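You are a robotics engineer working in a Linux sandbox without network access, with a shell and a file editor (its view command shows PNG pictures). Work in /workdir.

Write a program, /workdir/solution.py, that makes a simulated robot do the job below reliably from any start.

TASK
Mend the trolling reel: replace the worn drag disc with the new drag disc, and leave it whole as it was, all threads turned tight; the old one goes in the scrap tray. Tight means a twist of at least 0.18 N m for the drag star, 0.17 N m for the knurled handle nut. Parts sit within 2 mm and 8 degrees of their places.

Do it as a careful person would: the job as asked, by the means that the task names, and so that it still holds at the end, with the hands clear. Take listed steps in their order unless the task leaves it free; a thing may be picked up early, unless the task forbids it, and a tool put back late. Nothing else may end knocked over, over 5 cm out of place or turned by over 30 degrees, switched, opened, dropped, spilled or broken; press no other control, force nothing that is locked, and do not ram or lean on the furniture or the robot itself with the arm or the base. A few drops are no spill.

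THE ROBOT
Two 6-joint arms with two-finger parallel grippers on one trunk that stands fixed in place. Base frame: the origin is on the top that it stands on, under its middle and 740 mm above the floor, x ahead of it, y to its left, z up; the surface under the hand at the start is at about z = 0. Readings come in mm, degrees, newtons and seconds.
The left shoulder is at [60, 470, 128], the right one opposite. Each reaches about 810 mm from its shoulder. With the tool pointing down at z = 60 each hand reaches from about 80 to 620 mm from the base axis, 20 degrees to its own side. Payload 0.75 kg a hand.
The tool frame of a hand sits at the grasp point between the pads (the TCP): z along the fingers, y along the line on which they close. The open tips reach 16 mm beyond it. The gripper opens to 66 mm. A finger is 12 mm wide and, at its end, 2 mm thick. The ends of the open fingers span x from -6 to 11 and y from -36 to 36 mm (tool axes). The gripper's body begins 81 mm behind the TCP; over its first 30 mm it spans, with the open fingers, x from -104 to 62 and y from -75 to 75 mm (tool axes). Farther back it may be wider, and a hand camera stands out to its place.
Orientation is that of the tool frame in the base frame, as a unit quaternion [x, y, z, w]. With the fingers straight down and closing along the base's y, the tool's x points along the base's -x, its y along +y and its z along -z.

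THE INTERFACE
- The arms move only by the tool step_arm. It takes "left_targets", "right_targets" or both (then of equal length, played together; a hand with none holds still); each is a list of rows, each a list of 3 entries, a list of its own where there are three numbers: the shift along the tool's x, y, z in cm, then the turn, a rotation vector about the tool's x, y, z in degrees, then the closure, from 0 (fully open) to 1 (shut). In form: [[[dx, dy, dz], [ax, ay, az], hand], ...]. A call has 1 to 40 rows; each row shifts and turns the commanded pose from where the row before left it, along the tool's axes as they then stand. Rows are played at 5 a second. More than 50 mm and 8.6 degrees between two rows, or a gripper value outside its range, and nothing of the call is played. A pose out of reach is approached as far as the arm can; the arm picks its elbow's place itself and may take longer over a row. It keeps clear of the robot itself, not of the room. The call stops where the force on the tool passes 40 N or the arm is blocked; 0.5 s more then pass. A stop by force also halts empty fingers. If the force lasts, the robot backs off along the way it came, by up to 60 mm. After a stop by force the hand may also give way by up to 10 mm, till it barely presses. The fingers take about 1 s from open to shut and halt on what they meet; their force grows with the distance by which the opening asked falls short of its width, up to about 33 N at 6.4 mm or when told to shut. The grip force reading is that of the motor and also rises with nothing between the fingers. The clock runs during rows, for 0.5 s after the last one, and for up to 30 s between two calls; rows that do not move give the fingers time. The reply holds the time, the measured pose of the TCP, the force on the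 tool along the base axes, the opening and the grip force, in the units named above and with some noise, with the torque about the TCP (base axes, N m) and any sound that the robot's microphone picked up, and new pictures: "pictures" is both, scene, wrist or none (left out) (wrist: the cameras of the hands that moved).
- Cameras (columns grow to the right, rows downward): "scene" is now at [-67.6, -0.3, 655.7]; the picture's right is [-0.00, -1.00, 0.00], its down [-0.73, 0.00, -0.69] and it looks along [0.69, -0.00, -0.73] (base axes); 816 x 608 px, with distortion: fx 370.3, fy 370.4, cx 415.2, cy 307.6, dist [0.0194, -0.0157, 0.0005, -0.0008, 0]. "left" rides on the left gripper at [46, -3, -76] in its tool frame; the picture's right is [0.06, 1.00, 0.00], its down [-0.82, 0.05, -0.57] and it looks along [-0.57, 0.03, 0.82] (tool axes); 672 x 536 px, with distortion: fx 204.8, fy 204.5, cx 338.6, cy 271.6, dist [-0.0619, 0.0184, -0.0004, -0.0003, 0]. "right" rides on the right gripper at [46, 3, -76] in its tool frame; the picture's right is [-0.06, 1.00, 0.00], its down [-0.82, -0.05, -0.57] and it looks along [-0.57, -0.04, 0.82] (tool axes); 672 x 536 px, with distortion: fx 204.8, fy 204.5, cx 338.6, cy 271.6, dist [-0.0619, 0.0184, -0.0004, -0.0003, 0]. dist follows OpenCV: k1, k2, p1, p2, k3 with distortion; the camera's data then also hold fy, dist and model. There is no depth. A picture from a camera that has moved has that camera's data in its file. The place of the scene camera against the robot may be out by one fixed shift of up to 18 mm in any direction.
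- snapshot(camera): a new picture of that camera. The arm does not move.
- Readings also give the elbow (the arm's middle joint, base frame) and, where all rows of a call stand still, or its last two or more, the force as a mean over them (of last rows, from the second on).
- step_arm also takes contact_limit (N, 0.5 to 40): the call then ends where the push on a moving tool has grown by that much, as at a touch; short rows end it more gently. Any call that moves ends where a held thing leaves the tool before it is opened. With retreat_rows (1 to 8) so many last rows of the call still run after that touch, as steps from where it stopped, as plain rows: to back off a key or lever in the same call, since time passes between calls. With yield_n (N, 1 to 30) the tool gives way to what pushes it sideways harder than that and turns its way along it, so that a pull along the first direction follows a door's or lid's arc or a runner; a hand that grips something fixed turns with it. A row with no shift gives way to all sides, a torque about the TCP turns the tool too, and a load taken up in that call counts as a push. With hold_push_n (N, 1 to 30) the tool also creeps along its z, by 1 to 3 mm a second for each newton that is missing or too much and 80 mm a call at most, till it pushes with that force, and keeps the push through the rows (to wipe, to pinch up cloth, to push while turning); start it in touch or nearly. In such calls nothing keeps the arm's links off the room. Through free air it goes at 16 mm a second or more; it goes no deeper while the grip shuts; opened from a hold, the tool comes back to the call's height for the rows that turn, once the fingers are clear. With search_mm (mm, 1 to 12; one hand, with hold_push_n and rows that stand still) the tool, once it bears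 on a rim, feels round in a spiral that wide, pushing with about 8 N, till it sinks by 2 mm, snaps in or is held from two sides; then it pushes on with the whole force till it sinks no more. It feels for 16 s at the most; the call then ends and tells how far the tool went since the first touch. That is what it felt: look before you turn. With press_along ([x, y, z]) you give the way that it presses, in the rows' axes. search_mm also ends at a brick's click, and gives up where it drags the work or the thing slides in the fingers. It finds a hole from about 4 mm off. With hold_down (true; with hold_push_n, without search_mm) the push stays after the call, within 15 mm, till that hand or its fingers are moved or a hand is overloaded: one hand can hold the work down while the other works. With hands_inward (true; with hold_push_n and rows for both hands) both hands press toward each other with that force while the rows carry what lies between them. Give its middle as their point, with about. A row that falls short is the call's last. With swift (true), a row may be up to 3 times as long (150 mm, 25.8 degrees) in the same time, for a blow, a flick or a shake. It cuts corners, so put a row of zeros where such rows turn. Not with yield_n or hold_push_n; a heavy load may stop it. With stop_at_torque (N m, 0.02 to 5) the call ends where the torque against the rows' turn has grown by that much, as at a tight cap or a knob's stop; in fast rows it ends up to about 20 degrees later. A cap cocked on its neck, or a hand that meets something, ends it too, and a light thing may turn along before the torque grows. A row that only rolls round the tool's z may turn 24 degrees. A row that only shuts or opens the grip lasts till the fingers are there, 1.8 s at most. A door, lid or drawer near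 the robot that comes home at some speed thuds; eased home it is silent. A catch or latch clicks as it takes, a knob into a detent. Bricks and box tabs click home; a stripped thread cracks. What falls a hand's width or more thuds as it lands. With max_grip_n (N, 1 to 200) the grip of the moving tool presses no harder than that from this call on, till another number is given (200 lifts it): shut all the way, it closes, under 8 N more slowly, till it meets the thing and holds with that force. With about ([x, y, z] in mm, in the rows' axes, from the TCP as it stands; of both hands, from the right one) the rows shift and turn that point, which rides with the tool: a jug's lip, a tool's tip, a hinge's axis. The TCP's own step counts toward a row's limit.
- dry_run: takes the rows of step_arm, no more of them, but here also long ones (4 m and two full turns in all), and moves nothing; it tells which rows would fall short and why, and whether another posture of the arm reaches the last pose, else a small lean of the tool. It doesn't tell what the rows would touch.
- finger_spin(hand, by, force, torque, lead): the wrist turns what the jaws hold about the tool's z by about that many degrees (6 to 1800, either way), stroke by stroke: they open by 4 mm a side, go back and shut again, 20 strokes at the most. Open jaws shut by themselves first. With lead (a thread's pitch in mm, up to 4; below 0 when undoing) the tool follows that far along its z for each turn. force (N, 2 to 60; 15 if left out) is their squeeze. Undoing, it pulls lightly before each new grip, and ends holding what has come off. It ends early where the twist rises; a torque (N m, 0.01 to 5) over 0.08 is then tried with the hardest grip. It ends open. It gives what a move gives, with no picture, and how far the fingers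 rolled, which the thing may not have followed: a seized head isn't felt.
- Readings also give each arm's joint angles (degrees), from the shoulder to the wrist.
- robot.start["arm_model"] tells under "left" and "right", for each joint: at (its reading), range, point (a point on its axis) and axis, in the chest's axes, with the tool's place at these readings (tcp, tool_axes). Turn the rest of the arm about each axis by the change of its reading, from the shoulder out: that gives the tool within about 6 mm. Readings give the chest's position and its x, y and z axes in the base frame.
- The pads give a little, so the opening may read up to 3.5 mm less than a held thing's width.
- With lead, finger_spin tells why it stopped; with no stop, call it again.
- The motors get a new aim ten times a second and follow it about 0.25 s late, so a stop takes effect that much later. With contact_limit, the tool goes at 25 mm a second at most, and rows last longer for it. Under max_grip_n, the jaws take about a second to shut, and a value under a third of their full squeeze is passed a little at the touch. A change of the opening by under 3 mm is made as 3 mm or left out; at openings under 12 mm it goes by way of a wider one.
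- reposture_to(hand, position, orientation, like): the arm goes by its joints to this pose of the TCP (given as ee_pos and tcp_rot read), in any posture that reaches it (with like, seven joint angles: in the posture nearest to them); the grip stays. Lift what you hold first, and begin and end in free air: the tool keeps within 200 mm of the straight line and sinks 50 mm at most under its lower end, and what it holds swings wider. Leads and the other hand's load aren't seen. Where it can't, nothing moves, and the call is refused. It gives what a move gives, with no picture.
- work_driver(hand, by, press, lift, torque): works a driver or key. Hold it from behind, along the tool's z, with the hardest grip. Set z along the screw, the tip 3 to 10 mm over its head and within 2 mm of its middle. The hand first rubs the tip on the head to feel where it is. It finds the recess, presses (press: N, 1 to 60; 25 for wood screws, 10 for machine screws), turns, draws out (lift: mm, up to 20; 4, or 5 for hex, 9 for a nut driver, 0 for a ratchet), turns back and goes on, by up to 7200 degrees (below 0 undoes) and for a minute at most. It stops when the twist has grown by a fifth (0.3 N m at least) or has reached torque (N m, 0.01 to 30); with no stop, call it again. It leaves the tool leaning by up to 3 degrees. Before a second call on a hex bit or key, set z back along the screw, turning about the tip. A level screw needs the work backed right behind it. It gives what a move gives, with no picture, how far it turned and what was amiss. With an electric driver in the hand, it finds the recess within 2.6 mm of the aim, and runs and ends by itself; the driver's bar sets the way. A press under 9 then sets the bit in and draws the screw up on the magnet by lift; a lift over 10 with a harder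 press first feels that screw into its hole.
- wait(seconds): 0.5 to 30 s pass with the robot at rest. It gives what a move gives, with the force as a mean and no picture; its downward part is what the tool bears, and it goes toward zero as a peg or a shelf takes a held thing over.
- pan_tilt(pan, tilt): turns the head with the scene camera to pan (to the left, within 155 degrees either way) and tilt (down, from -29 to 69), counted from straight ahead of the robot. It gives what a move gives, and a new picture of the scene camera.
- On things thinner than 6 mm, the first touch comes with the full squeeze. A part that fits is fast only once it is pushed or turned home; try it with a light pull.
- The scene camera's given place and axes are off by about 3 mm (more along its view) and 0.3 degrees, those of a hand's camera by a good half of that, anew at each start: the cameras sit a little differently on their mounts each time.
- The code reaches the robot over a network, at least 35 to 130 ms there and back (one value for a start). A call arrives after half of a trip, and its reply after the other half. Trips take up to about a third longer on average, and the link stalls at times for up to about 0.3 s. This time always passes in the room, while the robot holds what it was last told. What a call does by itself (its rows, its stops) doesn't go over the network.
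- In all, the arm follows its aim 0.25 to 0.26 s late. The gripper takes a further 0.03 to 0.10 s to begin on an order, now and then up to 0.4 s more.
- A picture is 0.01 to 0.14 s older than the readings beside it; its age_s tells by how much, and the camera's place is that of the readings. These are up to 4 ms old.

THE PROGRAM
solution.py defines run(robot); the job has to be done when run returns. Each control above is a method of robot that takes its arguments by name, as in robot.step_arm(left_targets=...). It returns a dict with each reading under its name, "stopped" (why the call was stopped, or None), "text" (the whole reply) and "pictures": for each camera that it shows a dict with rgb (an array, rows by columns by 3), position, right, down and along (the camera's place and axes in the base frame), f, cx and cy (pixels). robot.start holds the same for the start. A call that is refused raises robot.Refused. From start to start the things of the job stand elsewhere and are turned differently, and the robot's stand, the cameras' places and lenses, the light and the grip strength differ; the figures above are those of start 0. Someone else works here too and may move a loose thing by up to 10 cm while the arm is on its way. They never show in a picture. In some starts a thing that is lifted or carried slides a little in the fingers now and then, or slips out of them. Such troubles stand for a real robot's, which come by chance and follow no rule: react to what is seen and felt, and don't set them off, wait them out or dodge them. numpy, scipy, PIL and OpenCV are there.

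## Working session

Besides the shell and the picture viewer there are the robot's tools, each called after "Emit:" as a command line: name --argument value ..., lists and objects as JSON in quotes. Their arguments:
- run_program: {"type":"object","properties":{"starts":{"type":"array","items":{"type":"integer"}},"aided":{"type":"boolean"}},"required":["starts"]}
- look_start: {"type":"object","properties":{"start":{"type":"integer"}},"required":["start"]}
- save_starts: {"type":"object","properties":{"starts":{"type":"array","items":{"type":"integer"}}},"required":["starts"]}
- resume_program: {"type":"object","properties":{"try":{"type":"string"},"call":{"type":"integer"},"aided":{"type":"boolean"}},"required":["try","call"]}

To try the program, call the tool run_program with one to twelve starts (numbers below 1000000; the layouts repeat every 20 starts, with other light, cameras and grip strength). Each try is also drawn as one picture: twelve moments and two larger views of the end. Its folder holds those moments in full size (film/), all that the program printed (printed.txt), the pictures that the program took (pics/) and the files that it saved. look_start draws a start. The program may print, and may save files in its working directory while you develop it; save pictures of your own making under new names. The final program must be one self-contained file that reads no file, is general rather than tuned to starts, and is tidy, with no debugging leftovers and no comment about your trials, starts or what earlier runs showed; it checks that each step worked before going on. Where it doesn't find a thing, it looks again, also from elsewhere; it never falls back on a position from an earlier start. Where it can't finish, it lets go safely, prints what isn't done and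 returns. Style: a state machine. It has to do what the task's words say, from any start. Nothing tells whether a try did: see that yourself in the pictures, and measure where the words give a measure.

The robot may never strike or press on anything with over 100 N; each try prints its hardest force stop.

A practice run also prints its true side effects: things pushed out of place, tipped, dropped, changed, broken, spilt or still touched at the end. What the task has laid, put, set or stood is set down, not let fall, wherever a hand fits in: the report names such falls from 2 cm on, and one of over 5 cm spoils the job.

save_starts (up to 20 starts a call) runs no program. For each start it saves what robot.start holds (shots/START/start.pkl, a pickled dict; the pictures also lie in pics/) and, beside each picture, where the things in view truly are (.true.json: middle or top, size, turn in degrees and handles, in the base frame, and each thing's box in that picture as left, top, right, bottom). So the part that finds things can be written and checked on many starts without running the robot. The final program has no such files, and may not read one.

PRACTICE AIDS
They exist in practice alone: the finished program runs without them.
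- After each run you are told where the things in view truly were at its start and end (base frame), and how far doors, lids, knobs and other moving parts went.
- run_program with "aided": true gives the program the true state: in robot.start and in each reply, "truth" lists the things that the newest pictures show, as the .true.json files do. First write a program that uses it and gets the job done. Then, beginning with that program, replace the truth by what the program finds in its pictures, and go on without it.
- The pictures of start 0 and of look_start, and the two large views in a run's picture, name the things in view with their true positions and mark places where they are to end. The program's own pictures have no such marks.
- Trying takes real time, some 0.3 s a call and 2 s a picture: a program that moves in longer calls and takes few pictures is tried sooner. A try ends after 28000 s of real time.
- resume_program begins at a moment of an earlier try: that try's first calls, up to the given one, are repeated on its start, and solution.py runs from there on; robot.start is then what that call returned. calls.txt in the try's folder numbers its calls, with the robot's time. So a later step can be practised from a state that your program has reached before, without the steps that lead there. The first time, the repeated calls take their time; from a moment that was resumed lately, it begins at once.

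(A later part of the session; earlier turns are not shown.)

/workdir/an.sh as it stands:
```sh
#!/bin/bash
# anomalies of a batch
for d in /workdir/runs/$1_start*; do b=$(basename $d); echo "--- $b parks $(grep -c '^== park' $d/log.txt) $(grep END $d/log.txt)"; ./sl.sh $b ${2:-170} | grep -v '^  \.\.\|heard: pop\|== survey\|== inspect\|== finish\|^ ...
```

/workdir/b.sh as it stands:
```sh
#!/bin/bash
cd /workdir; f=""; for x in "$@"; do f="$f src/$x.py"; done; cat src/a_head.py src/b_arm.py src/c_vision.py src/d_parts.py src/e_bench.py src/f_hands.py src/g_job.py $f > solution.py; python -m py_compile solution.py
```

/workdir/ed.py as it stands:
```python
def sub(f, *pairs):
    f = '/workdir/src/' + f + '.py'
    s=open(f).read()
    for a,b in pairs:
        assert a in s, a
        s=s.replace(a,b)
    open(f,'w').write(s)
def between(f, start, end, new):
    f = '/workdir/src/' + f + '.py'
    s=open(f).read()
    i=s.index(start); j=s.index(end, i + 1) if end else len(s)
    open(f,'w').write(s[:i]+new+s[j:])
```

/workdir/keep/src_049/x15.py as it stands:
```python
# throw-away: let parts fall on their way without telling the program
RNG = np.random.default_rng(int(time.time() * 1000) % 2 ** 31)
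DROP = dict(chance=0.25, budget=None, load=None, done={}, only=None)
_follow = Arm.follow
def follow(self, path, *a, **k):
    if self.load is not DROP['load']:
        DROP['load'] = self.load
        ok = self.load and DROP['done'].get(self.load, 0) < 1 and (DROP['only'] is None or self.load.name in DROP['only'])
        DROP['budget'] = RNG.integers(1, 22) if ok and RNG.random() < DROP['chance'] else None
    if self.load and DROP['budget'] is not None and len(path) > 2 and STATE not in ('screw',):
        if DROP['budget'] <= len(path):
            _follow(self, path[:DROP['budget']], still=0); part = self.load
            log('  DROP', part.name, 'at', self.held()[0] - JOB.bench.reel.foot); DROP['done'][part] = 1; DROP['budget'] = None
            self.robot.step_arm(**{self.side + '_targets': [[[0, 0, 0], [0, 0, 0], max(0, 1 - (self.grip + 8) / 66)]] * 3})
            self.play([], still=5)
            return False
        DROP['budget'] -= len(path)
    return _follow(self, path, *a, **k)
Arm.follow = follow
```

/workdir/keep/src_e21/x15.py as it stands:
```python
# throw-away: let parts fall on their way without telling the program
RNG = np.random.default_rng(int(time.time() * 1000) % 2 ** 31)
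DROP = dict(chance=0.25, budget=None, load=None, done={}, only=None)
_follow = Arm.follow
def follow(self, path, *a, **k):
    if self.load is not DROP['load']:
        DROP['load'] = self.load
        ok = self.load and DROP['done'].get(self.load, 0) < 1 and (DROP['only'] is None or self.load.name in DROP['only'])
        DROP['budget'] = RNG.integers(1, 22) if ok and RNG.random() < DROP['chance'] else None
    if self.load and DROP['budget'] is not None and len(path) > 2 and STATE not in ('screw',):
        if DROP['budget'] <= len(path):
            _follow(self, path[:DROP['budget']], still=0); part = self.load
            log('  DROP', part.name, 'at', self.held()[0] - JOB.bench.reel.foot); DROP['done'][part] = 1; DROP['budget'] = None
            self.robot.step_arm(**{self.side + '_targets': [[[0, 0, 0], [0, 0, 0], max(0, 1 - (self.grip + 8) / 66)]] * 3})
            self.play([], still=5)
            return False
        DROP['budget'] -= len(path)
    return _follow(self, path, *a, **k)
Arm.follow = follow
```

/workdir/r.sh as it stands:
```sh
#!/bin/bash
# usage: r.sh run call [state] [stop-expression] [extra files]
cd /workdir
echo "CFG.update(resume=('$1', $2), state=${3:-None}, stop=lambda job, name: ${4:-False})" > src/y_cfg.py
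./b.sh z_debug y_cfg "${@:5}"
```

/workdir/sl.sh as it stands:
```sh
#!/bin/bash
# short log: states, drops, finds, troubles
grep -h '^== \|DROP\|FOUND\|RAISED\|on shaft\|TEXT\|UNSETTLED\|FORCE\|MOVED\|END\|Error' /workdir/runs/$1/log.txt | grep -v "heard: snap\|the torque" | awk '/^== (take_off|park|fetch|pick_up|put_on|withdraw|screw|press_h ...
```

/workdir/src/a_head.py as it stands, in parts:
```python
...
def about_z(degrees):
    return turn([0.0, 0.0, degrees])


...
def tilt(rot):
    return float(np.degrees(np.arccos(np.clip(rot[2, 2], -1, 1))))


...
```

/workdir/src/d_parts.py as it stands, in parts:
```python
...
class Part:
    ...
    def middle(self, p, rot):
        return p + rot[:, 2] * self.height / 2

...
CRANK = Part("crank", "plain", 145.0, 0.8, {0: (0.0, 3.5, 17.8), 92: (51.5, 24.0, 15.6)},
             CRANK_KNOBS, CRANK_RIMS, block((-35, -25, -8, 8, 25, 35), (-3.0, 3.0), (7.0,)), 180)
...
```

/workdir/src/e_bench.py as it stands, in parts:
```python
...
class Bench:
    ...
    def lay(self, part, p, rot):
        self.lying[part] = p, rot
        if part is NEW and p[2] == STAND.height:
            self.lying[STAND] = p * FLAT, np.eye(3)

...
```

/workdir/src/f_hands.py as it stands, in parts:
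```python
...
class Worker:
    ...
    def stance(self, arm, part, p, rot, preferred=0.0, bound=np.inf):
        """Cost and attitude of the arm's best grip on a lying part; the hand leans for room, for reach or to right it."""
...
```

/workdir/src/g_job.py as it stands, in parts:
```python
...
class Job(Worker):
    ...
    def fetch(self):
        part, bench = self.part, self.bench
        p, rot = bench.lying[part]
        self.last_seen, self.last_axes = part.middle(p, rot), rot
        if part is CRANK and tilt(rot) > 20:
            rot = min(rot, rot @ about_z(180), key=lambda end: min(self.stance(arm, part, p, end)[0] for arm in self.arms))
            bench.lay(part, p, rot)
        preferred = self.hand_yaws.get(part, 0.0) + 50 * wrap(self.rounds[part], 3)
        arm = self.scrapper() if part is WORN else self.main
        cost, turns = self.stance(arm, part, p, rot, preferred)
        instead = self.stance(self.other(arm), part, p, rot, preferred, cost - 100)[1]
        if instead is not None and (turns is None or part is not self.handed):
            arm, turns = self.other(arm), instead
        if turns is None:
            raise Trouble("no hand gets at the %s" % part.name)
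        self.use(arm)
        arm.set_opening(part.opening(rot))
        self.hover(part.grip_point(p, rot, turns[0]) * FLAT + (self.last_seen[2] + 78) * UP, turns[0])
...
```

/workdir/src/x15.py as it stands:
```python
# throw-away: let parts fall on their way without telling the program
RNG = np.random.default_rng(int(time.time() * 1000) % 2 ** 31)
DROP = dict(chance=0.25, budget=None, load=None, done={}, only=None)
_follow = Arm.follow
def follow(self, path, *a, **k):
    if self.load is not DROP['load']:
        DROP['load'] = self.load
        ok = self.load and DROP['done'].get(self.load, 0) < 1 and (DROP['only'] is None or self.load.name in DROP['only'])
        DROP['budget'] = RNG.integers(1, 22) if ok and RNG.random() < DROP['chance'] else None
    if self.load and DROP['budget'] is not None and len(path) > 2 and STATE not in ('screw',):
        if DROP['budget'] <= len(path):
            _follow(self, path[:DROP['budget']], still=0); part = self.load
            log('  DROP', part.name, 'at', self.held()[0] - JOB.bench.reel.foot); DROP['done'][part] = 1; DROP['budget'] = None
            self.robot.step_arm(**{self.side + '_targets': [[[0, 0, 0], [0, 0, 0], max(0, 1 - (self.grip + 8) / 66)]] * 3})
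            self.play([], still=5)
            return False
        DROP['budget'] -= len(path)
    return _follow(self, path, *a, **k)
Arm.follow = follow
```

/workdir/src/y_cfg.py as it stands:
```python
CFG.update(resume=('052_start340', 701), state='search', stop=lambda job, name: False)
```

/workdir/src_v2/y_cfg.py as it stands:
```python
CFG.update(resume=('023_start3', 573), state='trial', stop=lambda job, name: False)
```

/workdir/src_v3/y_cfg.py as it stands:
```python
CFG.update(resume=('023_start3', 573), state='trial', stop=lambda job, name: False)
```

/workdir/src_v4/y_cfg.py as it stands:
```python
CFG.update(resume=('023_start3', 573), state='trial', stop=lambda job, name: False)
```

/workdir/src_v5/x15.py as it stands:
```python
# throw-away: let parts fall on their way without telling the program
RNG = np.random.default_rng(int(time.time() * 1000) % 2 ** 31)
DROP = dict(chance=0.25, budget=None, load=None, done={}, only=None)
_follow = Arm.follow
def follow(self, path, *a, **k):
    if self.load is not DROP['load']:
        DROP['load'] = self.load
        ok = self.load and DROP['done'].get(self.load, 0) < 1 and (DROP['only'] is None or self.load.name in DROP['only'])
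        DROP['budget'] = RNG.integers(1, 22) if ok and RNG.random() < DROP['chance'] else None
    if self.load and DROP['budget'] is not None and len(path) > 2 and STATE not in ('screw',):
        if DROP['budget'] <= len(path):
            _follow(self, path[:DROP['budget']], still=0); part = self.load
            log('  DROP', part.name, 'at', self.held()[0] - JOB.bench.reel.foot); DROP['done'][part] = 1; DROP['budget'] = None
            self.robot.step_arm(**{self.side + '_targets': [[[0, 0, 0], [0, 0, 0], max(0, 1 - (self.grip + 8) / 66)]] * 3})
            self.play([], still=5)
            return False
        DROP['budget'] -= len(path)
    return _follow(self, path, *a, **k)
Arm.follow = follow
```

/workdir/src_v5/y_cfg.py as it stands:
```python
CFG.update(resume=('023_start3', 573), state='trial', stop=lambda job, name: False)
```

```bash
cd /workdir && python3 - <<'E'
import ed
ed.sub('z_debug', ("isinstance(o, (list, tuple))", "isinstance(o, (list, tuple, set))"), ("dict(list=list, tuple=tuple)", "dict(list=list, tuple=tuple, set=set)"))
E
./an.sh 057 170 9 | grep -v UNSETTLED; tail -32 runs/057_start348/log.txt | cut -c1-200 | head -20;  tail -32 runs/057_start353/log.txt | cut -c1-200 | head -20
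```

```text
--- 057_start342 parks 7 END call 739 t 1096.7
--- 057_start343 parks 7 END call 763 t 1072.2
  RAISED Trouble('the worn disc is not where it was') p [251.8 -11.6  76. ] lean [-0.7  0.4] yaw -0.9 w 52.1 f [2.3 5.2 3.9] tw -0.12
== search worn disc [right] call 342 t 491
    on shaft #47 None | 
  FOUND 0.00 [301.1  67.3   0. ] tilt 0 yaw 2 
--- 057_start344 parks 8 END call 772 t 1080.7
--- 057_start345 parks 7 END call 759 t 1042.9
--- 057_start346 parks 7 END call 698 t 986.4
--- 057_start347 parks 7 END call 709 t 1033.0
--- 057_start348 parks 2 END call 123 t 189.6
    TEXT 122 ['heard: thud', 'stopped in row 9 (left hand): the held thing left the tool; the commanded pose is now the measured one']
  RAISED Trouble('the crank has slipped') p [320.5 255.3 141.2] lean [ 0.3 -0.1] yaw -147.6 w 0.0 f [ 2.5 -1.4  0.8] tw 0.04 STOP
== search crank [left] call 123 t 190
_pickle.PicklingError: Can't pickle <class '<run_path>.Part'>: import of module '<run_path>' failed
--- 057_start349 parks 7 END call 743 t 1097.1
--- 057_start350 parks 7 END call 713 t 988.1
--- 057_start351 parks 7 END call 750 t 1033.3
--- 057_start352 parks 7 END call 707 t 1010.9
--- 057_start353 parks 7 END call 644 t 865.1
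    TEXT 643 ['stopped in row 4 (left hand): the held thing left the tool; the commanded pose is now the measured one']
  RAISED Trouble('the crank has slipped') p [348.6 330.3  53. ] lean [ 0.  -0.3] yaw -89.3 w 0.0 f [ 1.3 -0.7 -0.1] tw 0.01 STOP
== search crank [left] call 644 t 865
  pull False p [303.8 149.2 175. ] lean [-0.1 -0.2] yaw 107.1 w 23.9 f [  6.  -10.2   1.8] tw -0.08
  close True [23.9] err [ 0.4 -0.1  0.4] p [302.3 146.5 177.2] lean [-0.   0.2] yaw -212.6 w 23.9 f [ 2.4 -4.1 -0.4] tw -0.02
  roll 320 p [304.6 147.7 179.7] lean [ 0.2 -0. ] yaw 107.0 w 23.9 f [ 5.2 -6.8  0.7] tw 0.10 idle 0.10
  pull True p [304.6 148.6 186.4] lean [ 0.  -0.2] yaw 107.3 w 23.9 f [ 0.9 -0.5 -5.4] tw -0.10
== park handle nut [left] call 98 t 154
  place [366. 432.   0.] [107.2   0.    0. ]
    locate #9 handle nut r 12 at [363.7 429.5  57.2] off [-0.3  0.2  0. ] rot [-1.4  0.4 76.4] 0.85 | 1.00 
    hold [ 2.2  0.2 19.9] [  0.    0.  -30.9]
  bear above 1.7 err [-0.9 -1.8  1.7] p [364.6 432.4  21.6] lean [0.2 0.3] yaw 107.3 w 23.9 f [-6.6 -1.1  7.4] tw 0.08
    locate #10 handle nut r 15 at [364.3 429.6   2.4] off [ 0.5 -0.3  2.4] rot [ 0.  -0.  75.7] 0.86 | 0.98 
== take_off crank [left] call 107 t 166
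    reel #11 at [  3.4  -2.4 205.7] innov [0.6 0.6 1.3] [-0.3  0.3 -0. ] sd 0.9
    reel #12 at [  0.2  -2.6 168.1] innov [0.2 0.7 1.2] [-0.2  0.1  0. ] sd 0.7
  close True [17.9] err [0.5 1.1 0. ] p [304.9 143.1 161.8] lean [0.3 0.1] yaw -90.0 w 17.9 f [-2.4  3.9 -1.1] tw -0.14
== park crank [left] call 121 t 184
  place [330. 300.   0.] [-169.9    0.     0. ]
    TEXT 122 ['heard: thud', 'stopped in row 9 (left hand): the held thing left the tool; the commanded pose is now the measured one']
  RAISED Trouble('the crank has slipped') p [320.5 255.3 141.2] lean [ 0.3 -0.1] yaw -147.6 w 0.0 f [ 2.5 -1.4  0.8] tw 0.04 STOP
== recover crank [left] call 122 t 188
== search crank [left] call 123 t 190
    TEXT 617 ['stopped in row 24 (left hand): the torque grew by the amount asked; the commanded pose is now the measured one']
  roll -303 p [304.2 145.5 151.4] lean [ 0.2 -1. ] yaw -95.2 w 55.9 f [1.3 0.8 0.6] tw 0.27 STOP idle 0.06
  roll -2 p [304.1 145.5 151.3] lean [ 0.1 -1.1] yaw -96.5 w 55.9 f [-1.2  0.4 -0.2] tw -0.29 idle 0.06
  roll -2 p [304.  145.5 151.3] lean [ 0.1 -1.1] yaw -99.2 w 55.9 f [-2.6  1.9 -0.2] tw -0.32 idle 0.06
  roll -2 p [303.7 145.5 151.4] lean [ 0.1 -1.1] yaw -101.6 w 55.9 f [-1.1  0.6 -0.1] tw -0.34 idle 0.06
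  roll -2 p [303.7 145.6 151.4] lean [ 0.1 -1.1] yaw -103.7 w 55.9 f [ 2.6 -4.9  4.4] tw -0.37 idle 0.06
  roll -2 p [303.4 145.7 151.4] lean [ 0.1 -1.1] yaw -106.2 w 55.9 f [ 2.9 -5.5  4.3] tw -0.37 idle 0.06
== withdraw drag star [left] call 623 t 840
    reel #85 at [  1.3  -1.1 168.2] innov [0.3 0.9 1.6] [-0.2  0.2 -0.1] sd 0.6
== fetch crank [left] call 626 t 843
    locate #86 crank r 20 at [351.6 334.8   0.4] off [-1.5 -0.1  0.4] rot [  0.3   0.2 -89.4] 0.75 | 0.83 
    locate #87 crank r 20 at [351.7 335.1   0.9] off [0.  0.3 0.9] rot [  0.8   0.5 -89.4] 0.66 | 0.70 
== pick_up crank [left] call 631 t 849
    UNSETTLED [-0.4 -1.8  1.2] p [351.3 330.3  22. ] lean [ 0.3 -0.3] yaw -89.4 w 33.8 f [-4.9  1.   0.6] tw -0.14
  bear above 0.4 err [ 0.9 -1.2  0.4] p [352.6 330.9  16.4] lean [ 0.2 -0.3] yaw -89.3 w 33.2 f [ 1.4 -2.1 11.7] tw -0.19
  close True [17.9] err [-0.5 -1.4  0.4] p [351.2 330.8  17.2] lean [ 0.  -0.4] yaw -89.0 w 17.9 f [ 1.7 -1.5  4.2] tw -0.07
    TEXT 643 ['stopped in row 4 (left hand): the held thing left the tool; the commanded pose is now the measured one']
  RAISED Trouble('the crank has slipped') p [348.6 330.3  53. ] lean [ 0.  -0.3] yaw -89.3 w 0.0 f [ 1.3 -0.7 -0.1] tw 0.01 STOP
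== recover crank [left] call 643 t 864
== search crank [left] call 644 t 865
```

```bash
cd /workdir && ./r.sh 057_start348 122 None "name == 'take_off' and job.part is STAR"
```

```text
(no output)
```

Emit:
resume_program --try "057_start348" --call 122 --aided true

```text
start 348: the program ran to its end; ended at 449 s after 131 calls; force stops 0; side effects: none; picture: runs/058_start348/film.png
truly, at the start (base frame, mm): new drag disc middle [228.0, -31.0, 19.0], turned -102.0 degrees; drag spring stack middle [300.0, 150.0, 118.0], turned -90.0 degrees; crank handle middle [300.0, 150.0, 160.0], turned -90.0 degrees; gear cover middle [300.0, 150.0, 99.0], turned -90.0 degrees; drag star middle [300.0, 150.0, 138.0], turned -90.0 degrees; knurled handle nut middle [300.0, 150.0, 160.0], turned -90.0 degrees; scrap tray top [390.0, -96.0, 4.0], turned -71.0 degrees; leaflet middle [579.0, 279.0, 133.0], turned -84.0 degrees
truly, at the end (base frame, mm): new drag disc middle [228.0, -31.0, 19.0], turned -102.0 degrees; drag spring stack middle [300.0, 150.0, 118.0], turned -90.0 degrees; crank handle middle [395.0, 548.0, 15.0], turned -156.0 degrees; gear cover middle [300.0, 150.0, 99.0], turned -90.0 degrees; drag star middle [300.0, 150.0, 138.0], turned -90.0 degrees; knurled handle nut middle [358.0, 431.0, 8.0], turned -18.0 degrees; scrap tray top [390.0, -96.0, 4.0], turned -71.0 degrees; leaflet middle [579.0, 279.0, 133.0], turned -84.0 degrees; fishing line spool middle [740.0, 650.0, 43.0], turned -90.0 degrees; backing line spool middle [700.0, 760.0, 30.0], turned -90.0 degrees
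```

```bash
cd /workdir && cut -c1-200 runs/058_start348/log.txt | grep -v 'reel #' | head -60; ./r.sh 057_start353 643 None "name == 'fetch' and job.part is NUT"
```

```text
== recover crank [left] call 122 t 0
== search crank [left] call 123 t 190
    on shaft #-1 None true [294 273 -1] yaw -155 tilt 92
    likeliest #0 [322.2 256.3   0. ] 70  1.58 [293.9 283.4   9. ] tilt 92 yaw 25 true [294 273 -1] yaw -155 tilt 92
    likeliest #1 [300.4 269.8   8.5] 20  1.53 [293.8 283.6   9.9] tilt 92 yaw 25 true [294 273 -1] yaw -155 tilt 92
    likeliest #1 [300.4 269.8   8.5] 20 askew 1.53 [294.  283.2   8.9] tilt 89 yaw 25 true [294 273 -1] yaw -155 tilt 92
    likeliest #2 [300.4 269.8   8.5] 20  1.49 [293.6 283.3   9.5] tilt 92 yaw 25 true [294 273 -1] yaw -155 tilt 92
    likeliest #2 [300.4 269.8   8.5] 20 askew 1.63 [293.6 282.8   9.4] tilt 87 yaw 26 true [294 273 -1] yaw -155 tilt 92
  FOUND 0.00 [293.6 282.8   9.4] tilt 87 yaw 26 true [294 273 -1] yaw -155 tilt 92
== fetch crank [left] call 130 t 232
    locate #3 crank r 20 at [294.2 282.8  12.4] off [ 0.6 -0.1  3. ] rot [89.2 16.1 22. ] 0.72 | 0.80 true [294 273 -1] yaw -155 tilt 92
    locate #4 crank r 20 at [294.3 282.9  12.2] off [ 0.1  0.1 -0.3] rot [89.9 16.7 21.6] 0.70 | 0.82 true [294 273 -1] yaw -155 tilt 92
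== pick_up crank [left] call 135 t 244
  bear above -7.8 err [ 1.2 -0.9 -7.8] p [351.  284.1  16. ] lean [-0.2  0.5] yaw 114.5 w 31.7 f [-1.7  0.4  9.6] tw -0.10
  close True [16.1] err [-0.5 -0.7 -3.6] p [349.3 284.3  20.2] lean [0.2 0.4] yaw 114.6 w 16.1 f [1.4 0.1 4. ] tw 0.05
    locate #5 crank r 12 NONE 0.33 | 0.00 true [294 272 33] yaw -155 tilt 92
    hold [-21.7  51.3   8.1] [ 67.4 -71.9 -66.4]
== park crank [left] call 152 t 263
  place [342. 324.   0.] [114.6   0.2  44. ]
    locate #6 crank r 12 NONE 0.34 | 0.00 true [337 326 51] yaw -154 tilt 48
    hold [-21.7  51.3   8.1] [ 67.4 -71.9 -66.4]
  place [378. 528.   0.] [115.6   0.2  44. ]
    locate #7 crank r 12 NONE 0.33 | 0.00 true [375 528 48] yaw -153 tilt 47
    hold [-21.7  51.3   8.1] [ 67.4 -71.9 -66.4]
  place [306. 312.   0.] [116.3   0.2  44. ]
    locate #8 crank r 12 NONE 0.34 | 0.00 true [302 317 50] yaw -153 tilt 45
    hold [-21.7  51.3   8.1] [ 67.4 -71.9 -66.4]
  place [342. 516.   0.] [116.6   0.2  44. ]
    locate #9 crank r 12 NONE 0.32 | 0.00 true [339 514 49] yaw -153 tilt 44
    hold [-21.7  51.3   8.1] [ 67.4 -71.9 -66.4]
  place [366. 348.   0.] [116.8   0.2  44. ]
    locate #10 crank r 12 NONE 0.32 | 0.00 true [363 350 52] yaw -152 tilt 45
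    hold [-21.7  51.3   8.1] [ 67.4 -71.9 -66.4]
  bear above 2.8 err [0.1 0.9 2.8] p [411.5 372.8  30.7] lean [ 0.6 44.1] yaw 117.3 w 16.1 f [ 0.5 -0.6  5.3] tw -0.14
== search crank [left] call 168 t 290
    on shaft #10 None 0.32 | 0.00 true [363 350 52] yaw -152 tilt 45
    likeliest #11 [365.9 349.5   0. ] 70  1.29 [367.6 346.    9.7] tilt 92 yaw 28 true [368 335 -1] yaw -153 tilt 92
    likeliest #12 [374.7 332.8   9.2] 20  1.43 [367.5 346.7  10.3] tilt 92 yaw 28 true [368 335 -1] yaw -153 tilt 92
    likeliest #13 [374.7 332.8   9.2] 20  1.36 [367.9 346.4   9.4] tilt 92 yaw 26 true [368 335 -1] yaw -153 tilt 92
  FOUND 0.00 [367.5 346.7   9.4] tilt 92 yaw 28 true [368 335 -1] yaw -153 tilt 92
== fetch crank [left] call 175 t 313
    locate #14 crank r 20 at [367.1 346.2  10.6] off [-0.4 -0.6  1.2] rot [ -28.1  114.  -110.2] 0.69 | 0.67 true [368 335 -1] yaw -153 tilt 92
    locate #15 crank r 20 at [366.7 346.5  10.6] off [-0.4  0.3  1.2] rot [ -28.5  113.9 -110.4] 0.65 | 0.62 true [368 335 -1] yaw -153 tilt 92
== pick_up crank [left] call 180 t 322
  bear above -1.7 err [ 0.1  0.5 -1.7] p [331.  304.5  15.9] lean [ 0.1 -0.1] yaw 117.7 w 31.7 f [-5.7  5.   6.3] tw -0.05
  close True [16.1] err [-0.4 -0.1  0.1] p [330.4 303.9  17.7] lean [0.2 0.1] yaw 117.9 w 16.1 f [ 5.5 -3.4 -1.1] tw -0.17
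    locate #16 crank r 12 NONE 0.50 | 0.00 true [367 335 32] yaw -153 tilt 92
    hold [-20.7 -51.6   8. ] [-71.1 -70.6  68.2]
== park crank [left] call 192 t 335
  place [342. 324.   0.] [117.8   0.1  38.3]
    locate #17 crank r 12 NONE 0.43 | 0.00 true [336 329 52] yaw -152 tilt 54
    hold [-20.7 -51.6   8. ] [-71.1 -70.6  68.2]
  bear above -4.6 err [ 0.2  0.7 -4.6] p [296.2 301.4  22.1] lean [ 0.1 38.1] yaw 117.9 w 16.1 f [ 0.8 -3.3  5.4] tw -0.06
== search crank [left] call 205 t 352
    on shaft #17 None 0.43 | 0.00 true [336 329 52] yaw -152 tilt 54
    likeliest #18 [340.8 326.1   0. ] 70  1.56 [336.2 337.6  10. ] tilt 92 yaw 24 true [336 326 -1] yaw -156 tilt 92
    likeliest #19 [342.2 323.8   9.5] 20  1.51 [336.1 337.5  11.6] tilt 92 yaw 24 true [336 326 -1] yaw -156 tilt 92
    likeliest #20 [342.2 323.8   9.5] 20  1.49 [336.1 336.6   9. ] tilt 92 yaw 24 true [336 326 -1] yaw -156 tilt 92
  FOUND 0.00 [336.1 337.5   9.4] tilt 92 yaw 24 true [336 326 -1] yaw -156 tilt 92
== fetch crank [left] call 212 t 380
```

Emit:
resume_program --try "057_start353" --call 643 --aided true

```text
start 353: the program ran to its end; ended at 1000 s after 79 calls; force stops 0; side effects: none; picture: runs/059_start353/film.png
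truly, at the start (base frame, mm): new drag disc middle [312.0, -38.0, 19.0], turned -116.0 degrees; drag spring stack middle [300.0, 150.0, 118.0], turned -90.0 degrees; crank handle middle [300.0, 150.0, 160.0], turned -90.0 degrees; gear cover middle [300.0, 150.0, 99.0], turned -90.0 degrees; drag star middle [300.0, 150.0, 138.0], turned -90.0 degrees; knurled handle nut middle [300.0, 150.0, 160.0], turned -90.0 degrees; scrap tray top [354.0, -161.0, 4.0], turned -114.0 degrees; leaflet middle [622.0, 260.0, 133.0], turned -108.0 degrees; scrap tray middle [354.0, -161.0, 11.0], turned -114.0 degrees
truly, at the end (base frame, mm): drag spring stack middle [300.0, 150.0, 118.0], turned -90.0 degrees; crank handle middle [300.0, 150.0, 160.0], turned 90.0 degrees; gear cover middle [300.0, 150.0, 99.0], turned -90.0 degrees; drag star middle [300.0, 150.0, 138.0], turned -18.0 degrees; knurled handle nut middle [377.0, 426.0, 8.0], turned -19.0 degrees; worn drag disc middle [355.0, -162.0, 7.0], turned -70.0 degrees; scrap tray top [354.0, -161.0, 4.0], turned -114.0 degrees; white stand middle [312.0, -38.0, 8.0], turned -116.0 degrees; leaflet middle [622.0, 260.0, 133.0], turned -108.0 degrees; scrap tray middle [354.0, -161.0, 11.0], turned -114.0 degrees
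```

```bash
cd /workdir && cut -c1-200 runs/059_start353/log.txt | grep -v 'reel #' | head -70
```

```text
== recover crank [left] call 643 t 0
== search crank [left] call 644 t 865
    on shaft #-1 None true [317 334 -1] yaw -85 tilt 92
    likeliest #0 [348.6 334.7   0. ] 70  1.52 [334.5 336.3  10.1] tilt 92 yaw -84 true [317 334 -1] yaw -85 tilt 92
    likeliest #1 [319.6 334.8   9.6] 20  1.30 [334.3 336.7  10.8] tilt 92 yaw -84 true [317 334 -1] yaw -85 tilt 92
    likeliest #2 [319.6 334.8   9.6] 20  1.45 [334.3 336.5  10.2] tilt 92 yaw -84 true [317 334 -1] yaw -85 tilt 92
  FOUND 0.00 [334.3 336.5   9.4] tilt 92 yaw -84 true [317 334 -1] yaw -85 tilt 92
== fetch crank [left] call 651 t 889
    locate #3 crank r 20 at [334.5 336.8   9.6] off [0.2 0.3 0.2] rot [-67.5 -75.5  72.6] 0.71 | 0.70 true [317 334 -1] yaw -85 tilt 92
    locate #4 crank r 20 at [332.5 335.7  10.1] off [-2.  -1.   0.7] rot [-68.1 -75.   72.5] 0.70 | 0.72 true [317 334 -1] yaw -85 tilt 92
== pick_up crank [left] call 656 t 897
    UNSETTLED [-2.   0.1  1.2] p [297.8 384.4  23.6] lean [  1.2 -35.8] yaw 6.6 w 31.4 f [ 0.  -0.7 -2.2] tw -0.03
  bear above 0.4 err [-0.2 -3.4  0.4] p [299.6 380.9  18.8] lean [ -0.6 -38. ] yaw 4.8 w 31.7 f [-9.8  0.9 15.8] tw -0.06
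  close True [16.2] err [ 0.5 -0.9  0.6] p [300.3 383.3  19. ] lean [ -0.1 -37. ] yaw 5.9 w 16.2 f [-3.5  5.7  2.7] tw 0.03
    locate #5 crank r 12 at [330.7 339.2  45.7] off [-3.4  1.3  1.4] rot [-64.6 -79.3  72.9] 0.62 | 0.74 true [319 337 32] yaw -84 tilt 93
    hold [-14.3 -49.9  21. ] [-39.2 -45.3  82.1]
== park crank [left] call 672 t 915
  place [306. 360.   0.] [ 6.1 -2.6 38.2]
    locate #6 crank r 12 at [308.1 382.7  49.1] off [-1.  -0.7 -2.3] rot [ -6.7 -18.2  96.5] 0.57 | 0.62 true [303 379 41] yaw -82 tilt 17
    hold [-14.8 -50.6  23.4] [-40.3 -43.3  82.5]
  bear above 2.2 err [-0.   8.2  2.2] p [306.6 420.1  30.1] lean [ 1.1 37.5] yaw 8.1 w 16.2 f [-6.   1.6  4.7] tw -0.06
    locate #7 crank r 15 NONE 0.30 | 0.46 true [309 375 0] yaw -81 tilt 0
== search crank [left] call 683 t 936
    on shaft #7 None 0.30 | 0.46 true [309 375 0] yaw -81 tilt 0
    likeliest #8 [307.4 376.9   0. ] 70  1.36 [309.8 376.3  -0. ] tilt 0 yaw 100 true [309 375 0] yaw -81 tilt 0
    likeliest #9 [309.9 376.2  15. ] 20  1.22 [310.1 376.4  -0.4] tilt 0 yaw 101 true [309 375 0] yaw -81 tilt 0
    likeliest #10 [309.9 376.2  15. ] 20  1.38 [309.8 376.3   0.3] tilt 0 yaw 100 true [309 375 0] yaw -81 tilt 0
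  FOUND 0.00 [309.8 376.3   0. ] tilt 0 yaw 100 true [309 375 0] yaw -81 tilt 0
== fetch crank [left] call 690 t 956
    locate #11 crank r 20 at [310.2 376.5   1.5] off [0.4 0.2 1.5] rot [ -0.2   0.4 100.4] 0.78 | 0.84 true [309 375 0] yaw -81 tilt 0
    locate #12 crank r 20 at [310.1 376.2   1.4] off [-0.  -0.3  1.4] rot [ -0.3   0.5 100.4] 0.73 | 0.76 true [309 375 0] yaw -81 tilt 0
== pick_up crank [left] call 695 t 965
  bear above 0.9 err [1.7 0.3 0.9] p [311.3 379.4  16.9] lean [-0.5 -0.1] yaw 100.8 w 34.0 f [-0.9  1.5  7. ] tw -0.15
  close True [17.9] err [ 0.3 -0.3 -0.1] p [309.9 378.9  16.7] lean [-0.3 -0. ] yaw 100.2 w 17.9 f [0.9 1.  3.6] tw -0.10
    locate #13 crank r 12 at [310.5 377.   35.8] off [-0.2 -0.1  0.2] rot [  0.4   0.2 100.6] 0.70 | 0.63 true [310 376 35] yaw -81 tilt 0
    hold [ 2.7  0.2 16.5] [0.  0.  0.2]
== put_on crank [left] call 706 t 978
    locate #14 crank r 12 at [309.4 150.7 178. ] off [-0.5 -0.2 -0.2] rot [  0.4   0.8 -88.5] 0.67 | 0.73 true [306 152 178] yaw 90 tilt 1
    hold [ 2.5 -0.3 16.7] [0.  0.  0.3]
  bear above -0.4 err [ 0.7 -0.3 -0.4] p [304.4 145.8 161.3] lean [ 0.3 -0.4] yaw -89.3 w 17.9 f [ 2.5 -4.1 12.8] tw -0.02
== withdraw crank [left] call 719 t 997
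== fetch handle nut [left] call 722 t 1000
END call 722 t 1000.0
```

```bash
cd /workdir && cut -c1-200 runs/058_start348/log.txt | grep -v 'reel #\|likeliest\|on shaft' | tail -28
```

```text
    locate #21 crank r 20 at [335.2 337.3   9.9] off [-0.9 -0.2  0.4] rot [90.6 18.4 18.7] 0.76 | 0.72 true [336 326 -1] yaw -156 tilt 92
    locate #22 crank r 20 at [335.7 336.5   9.8] off [ 0.5 -0.7  0.4] rot [90.9 18.4 18.6] 0.72 | 0.59 true [336 326 -1] yaw -156 tilt 92
== pick_up crank [left] call 217 t 390
  bear above -0.0 err [-0.1  0.  -0. ] p [393.1 333.4  18.7] lean [  0.1 -26.9] yaw 113.2 w 31.7 f [-1.1  0.8  7.5] tw 0.01
  close True [16.1] err [ 0.6 -0.5  1.9] p [393.8 332.9  20.6] lean [  0.2 -26.9] yaw 113.6 w 16.1 f [-2.4  0.8 -0.2] tw 0.02
    locate #23 crank r 12 NONE 0.41 | 0.00 true [335 327 32] yaw -157 tilt 92
    hold [-18.7  51.4  22.1] [ 50.4 -50.9 -79.2]
== park crank [left] call 229 t 403
  place [366. 336.   0.] [112.9   0.2  44. ]
    locate #24 crank r 12 NONE 0.43 | 0.00 true [359 340 51] yaw -156 tilt 21
    hold [-18.7  51.4  22.1] [ 50.4 -50.9 -79.2]
  place [318. 312.   0.] [113.8   0.2  44. ]
    locate #25 crank r 12 NONE 0.43 | 0.00 true [311 317 49] yaw -156 tilt 21
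    hold [-18.7  51.4  22.1] [ 50.4 -50.9 -79.2]
  place [366. 528.   0.] [114.    0.2  44. ]
    locate #26 crank r 12 NONE 0.43 | 0.00 true [361 528 53] yaw -155 tilt 20
    hold [-18.7  51.4  22.1] [ 50.4 -50.9 -79.2]
  place [330. 504.   0.] [114.3   0.2  44. ]
    locate #27 crank r 12 NONE 0.43 | 0.00 true [324 504 53] yaw -155 tilt 20
    hold [-18.7  51.4  22.1] [ 50.4 -50.9 -79.2]
  place [402. 540.   0.] [114.4   0.2  44. ]
    locate #28 crank r 12 NONE 0.42 | 0.00 true [396 541 53] yaw -155 tilt 20
    hold [-18.7  51.4  22.1] [ 50.4 -50.9 -79.2]
  bear above 1.6 err [ 2.2 -0.1  1.6] p [448.1 567.9  33.6] lean [-0.3 44.4] yaw 114.5 w 16.1 f [1.1 1.2 6. ] tw -0.04
== search crank [left] call 246 t 429
  FOUND 0.00 [401.8 546.4   0. ] tilt 0 yaw 25 true [395 548 0] yaw -156 tilt 0
== take_off drag star [left] call 253 t 449
END call 253 t 448.6
```

View /workdir/runs/058_start348/film.png

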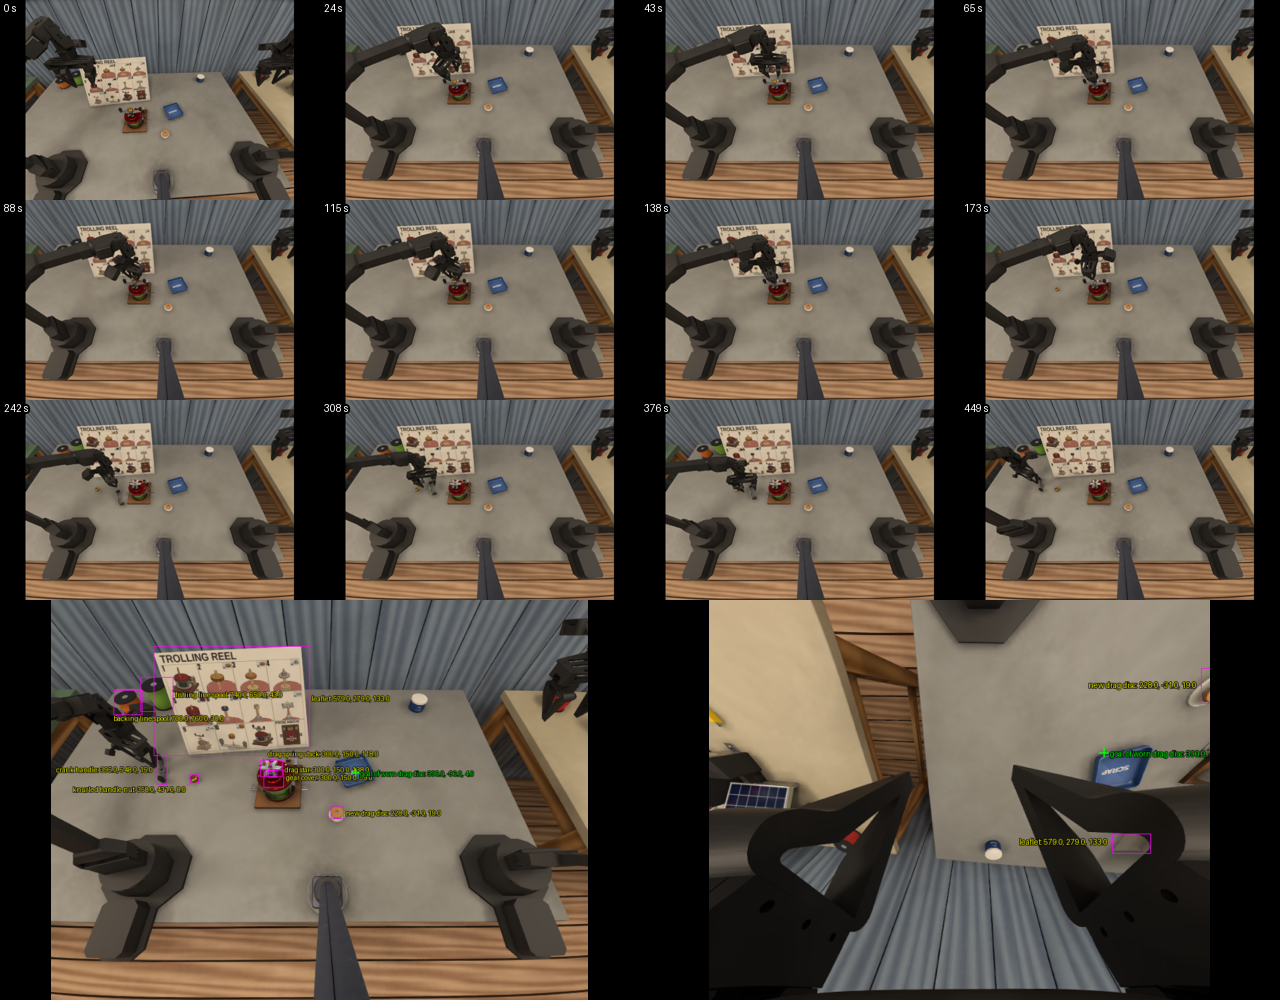

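```bash
cd /workdir && cat > e26.py <<'E'
from ed import *
sub('g_job', ("""        self.last_seen, self.last_axes = part.middle(p, rot), rot
        if part is CRANK and tilt(rot) > 20:
            rot = min(rot, rot @ about_z(180), key=lambda end: min(self.stance(arm, part, p, end)[0] for arm in self.arms))
            bench.lay(part, p, rot)
""", """        if part is CRANK and tilt(rot) > 20:
            end = min(0, 180, key=lambda end: min(self.stance(arm, part, p, rot @ about_z(end))[0] for arm in self.arms))
            rot, bench.crank_yaw = rot @ about_z(end), bench.crank_yaw + end
            bench.lay(part, p, rot)
        self.last_seen, self.last_axes = part.middle(p, rot), rot
"""))
E
python3 e26.py; sed -i 's/chance=0.25/chance=0.11/' src/x15.py; ./b.sh z_debug x15; rm -rf keep/src_e26; cp -r src keep/src_e26
```

```text
(no output)
```

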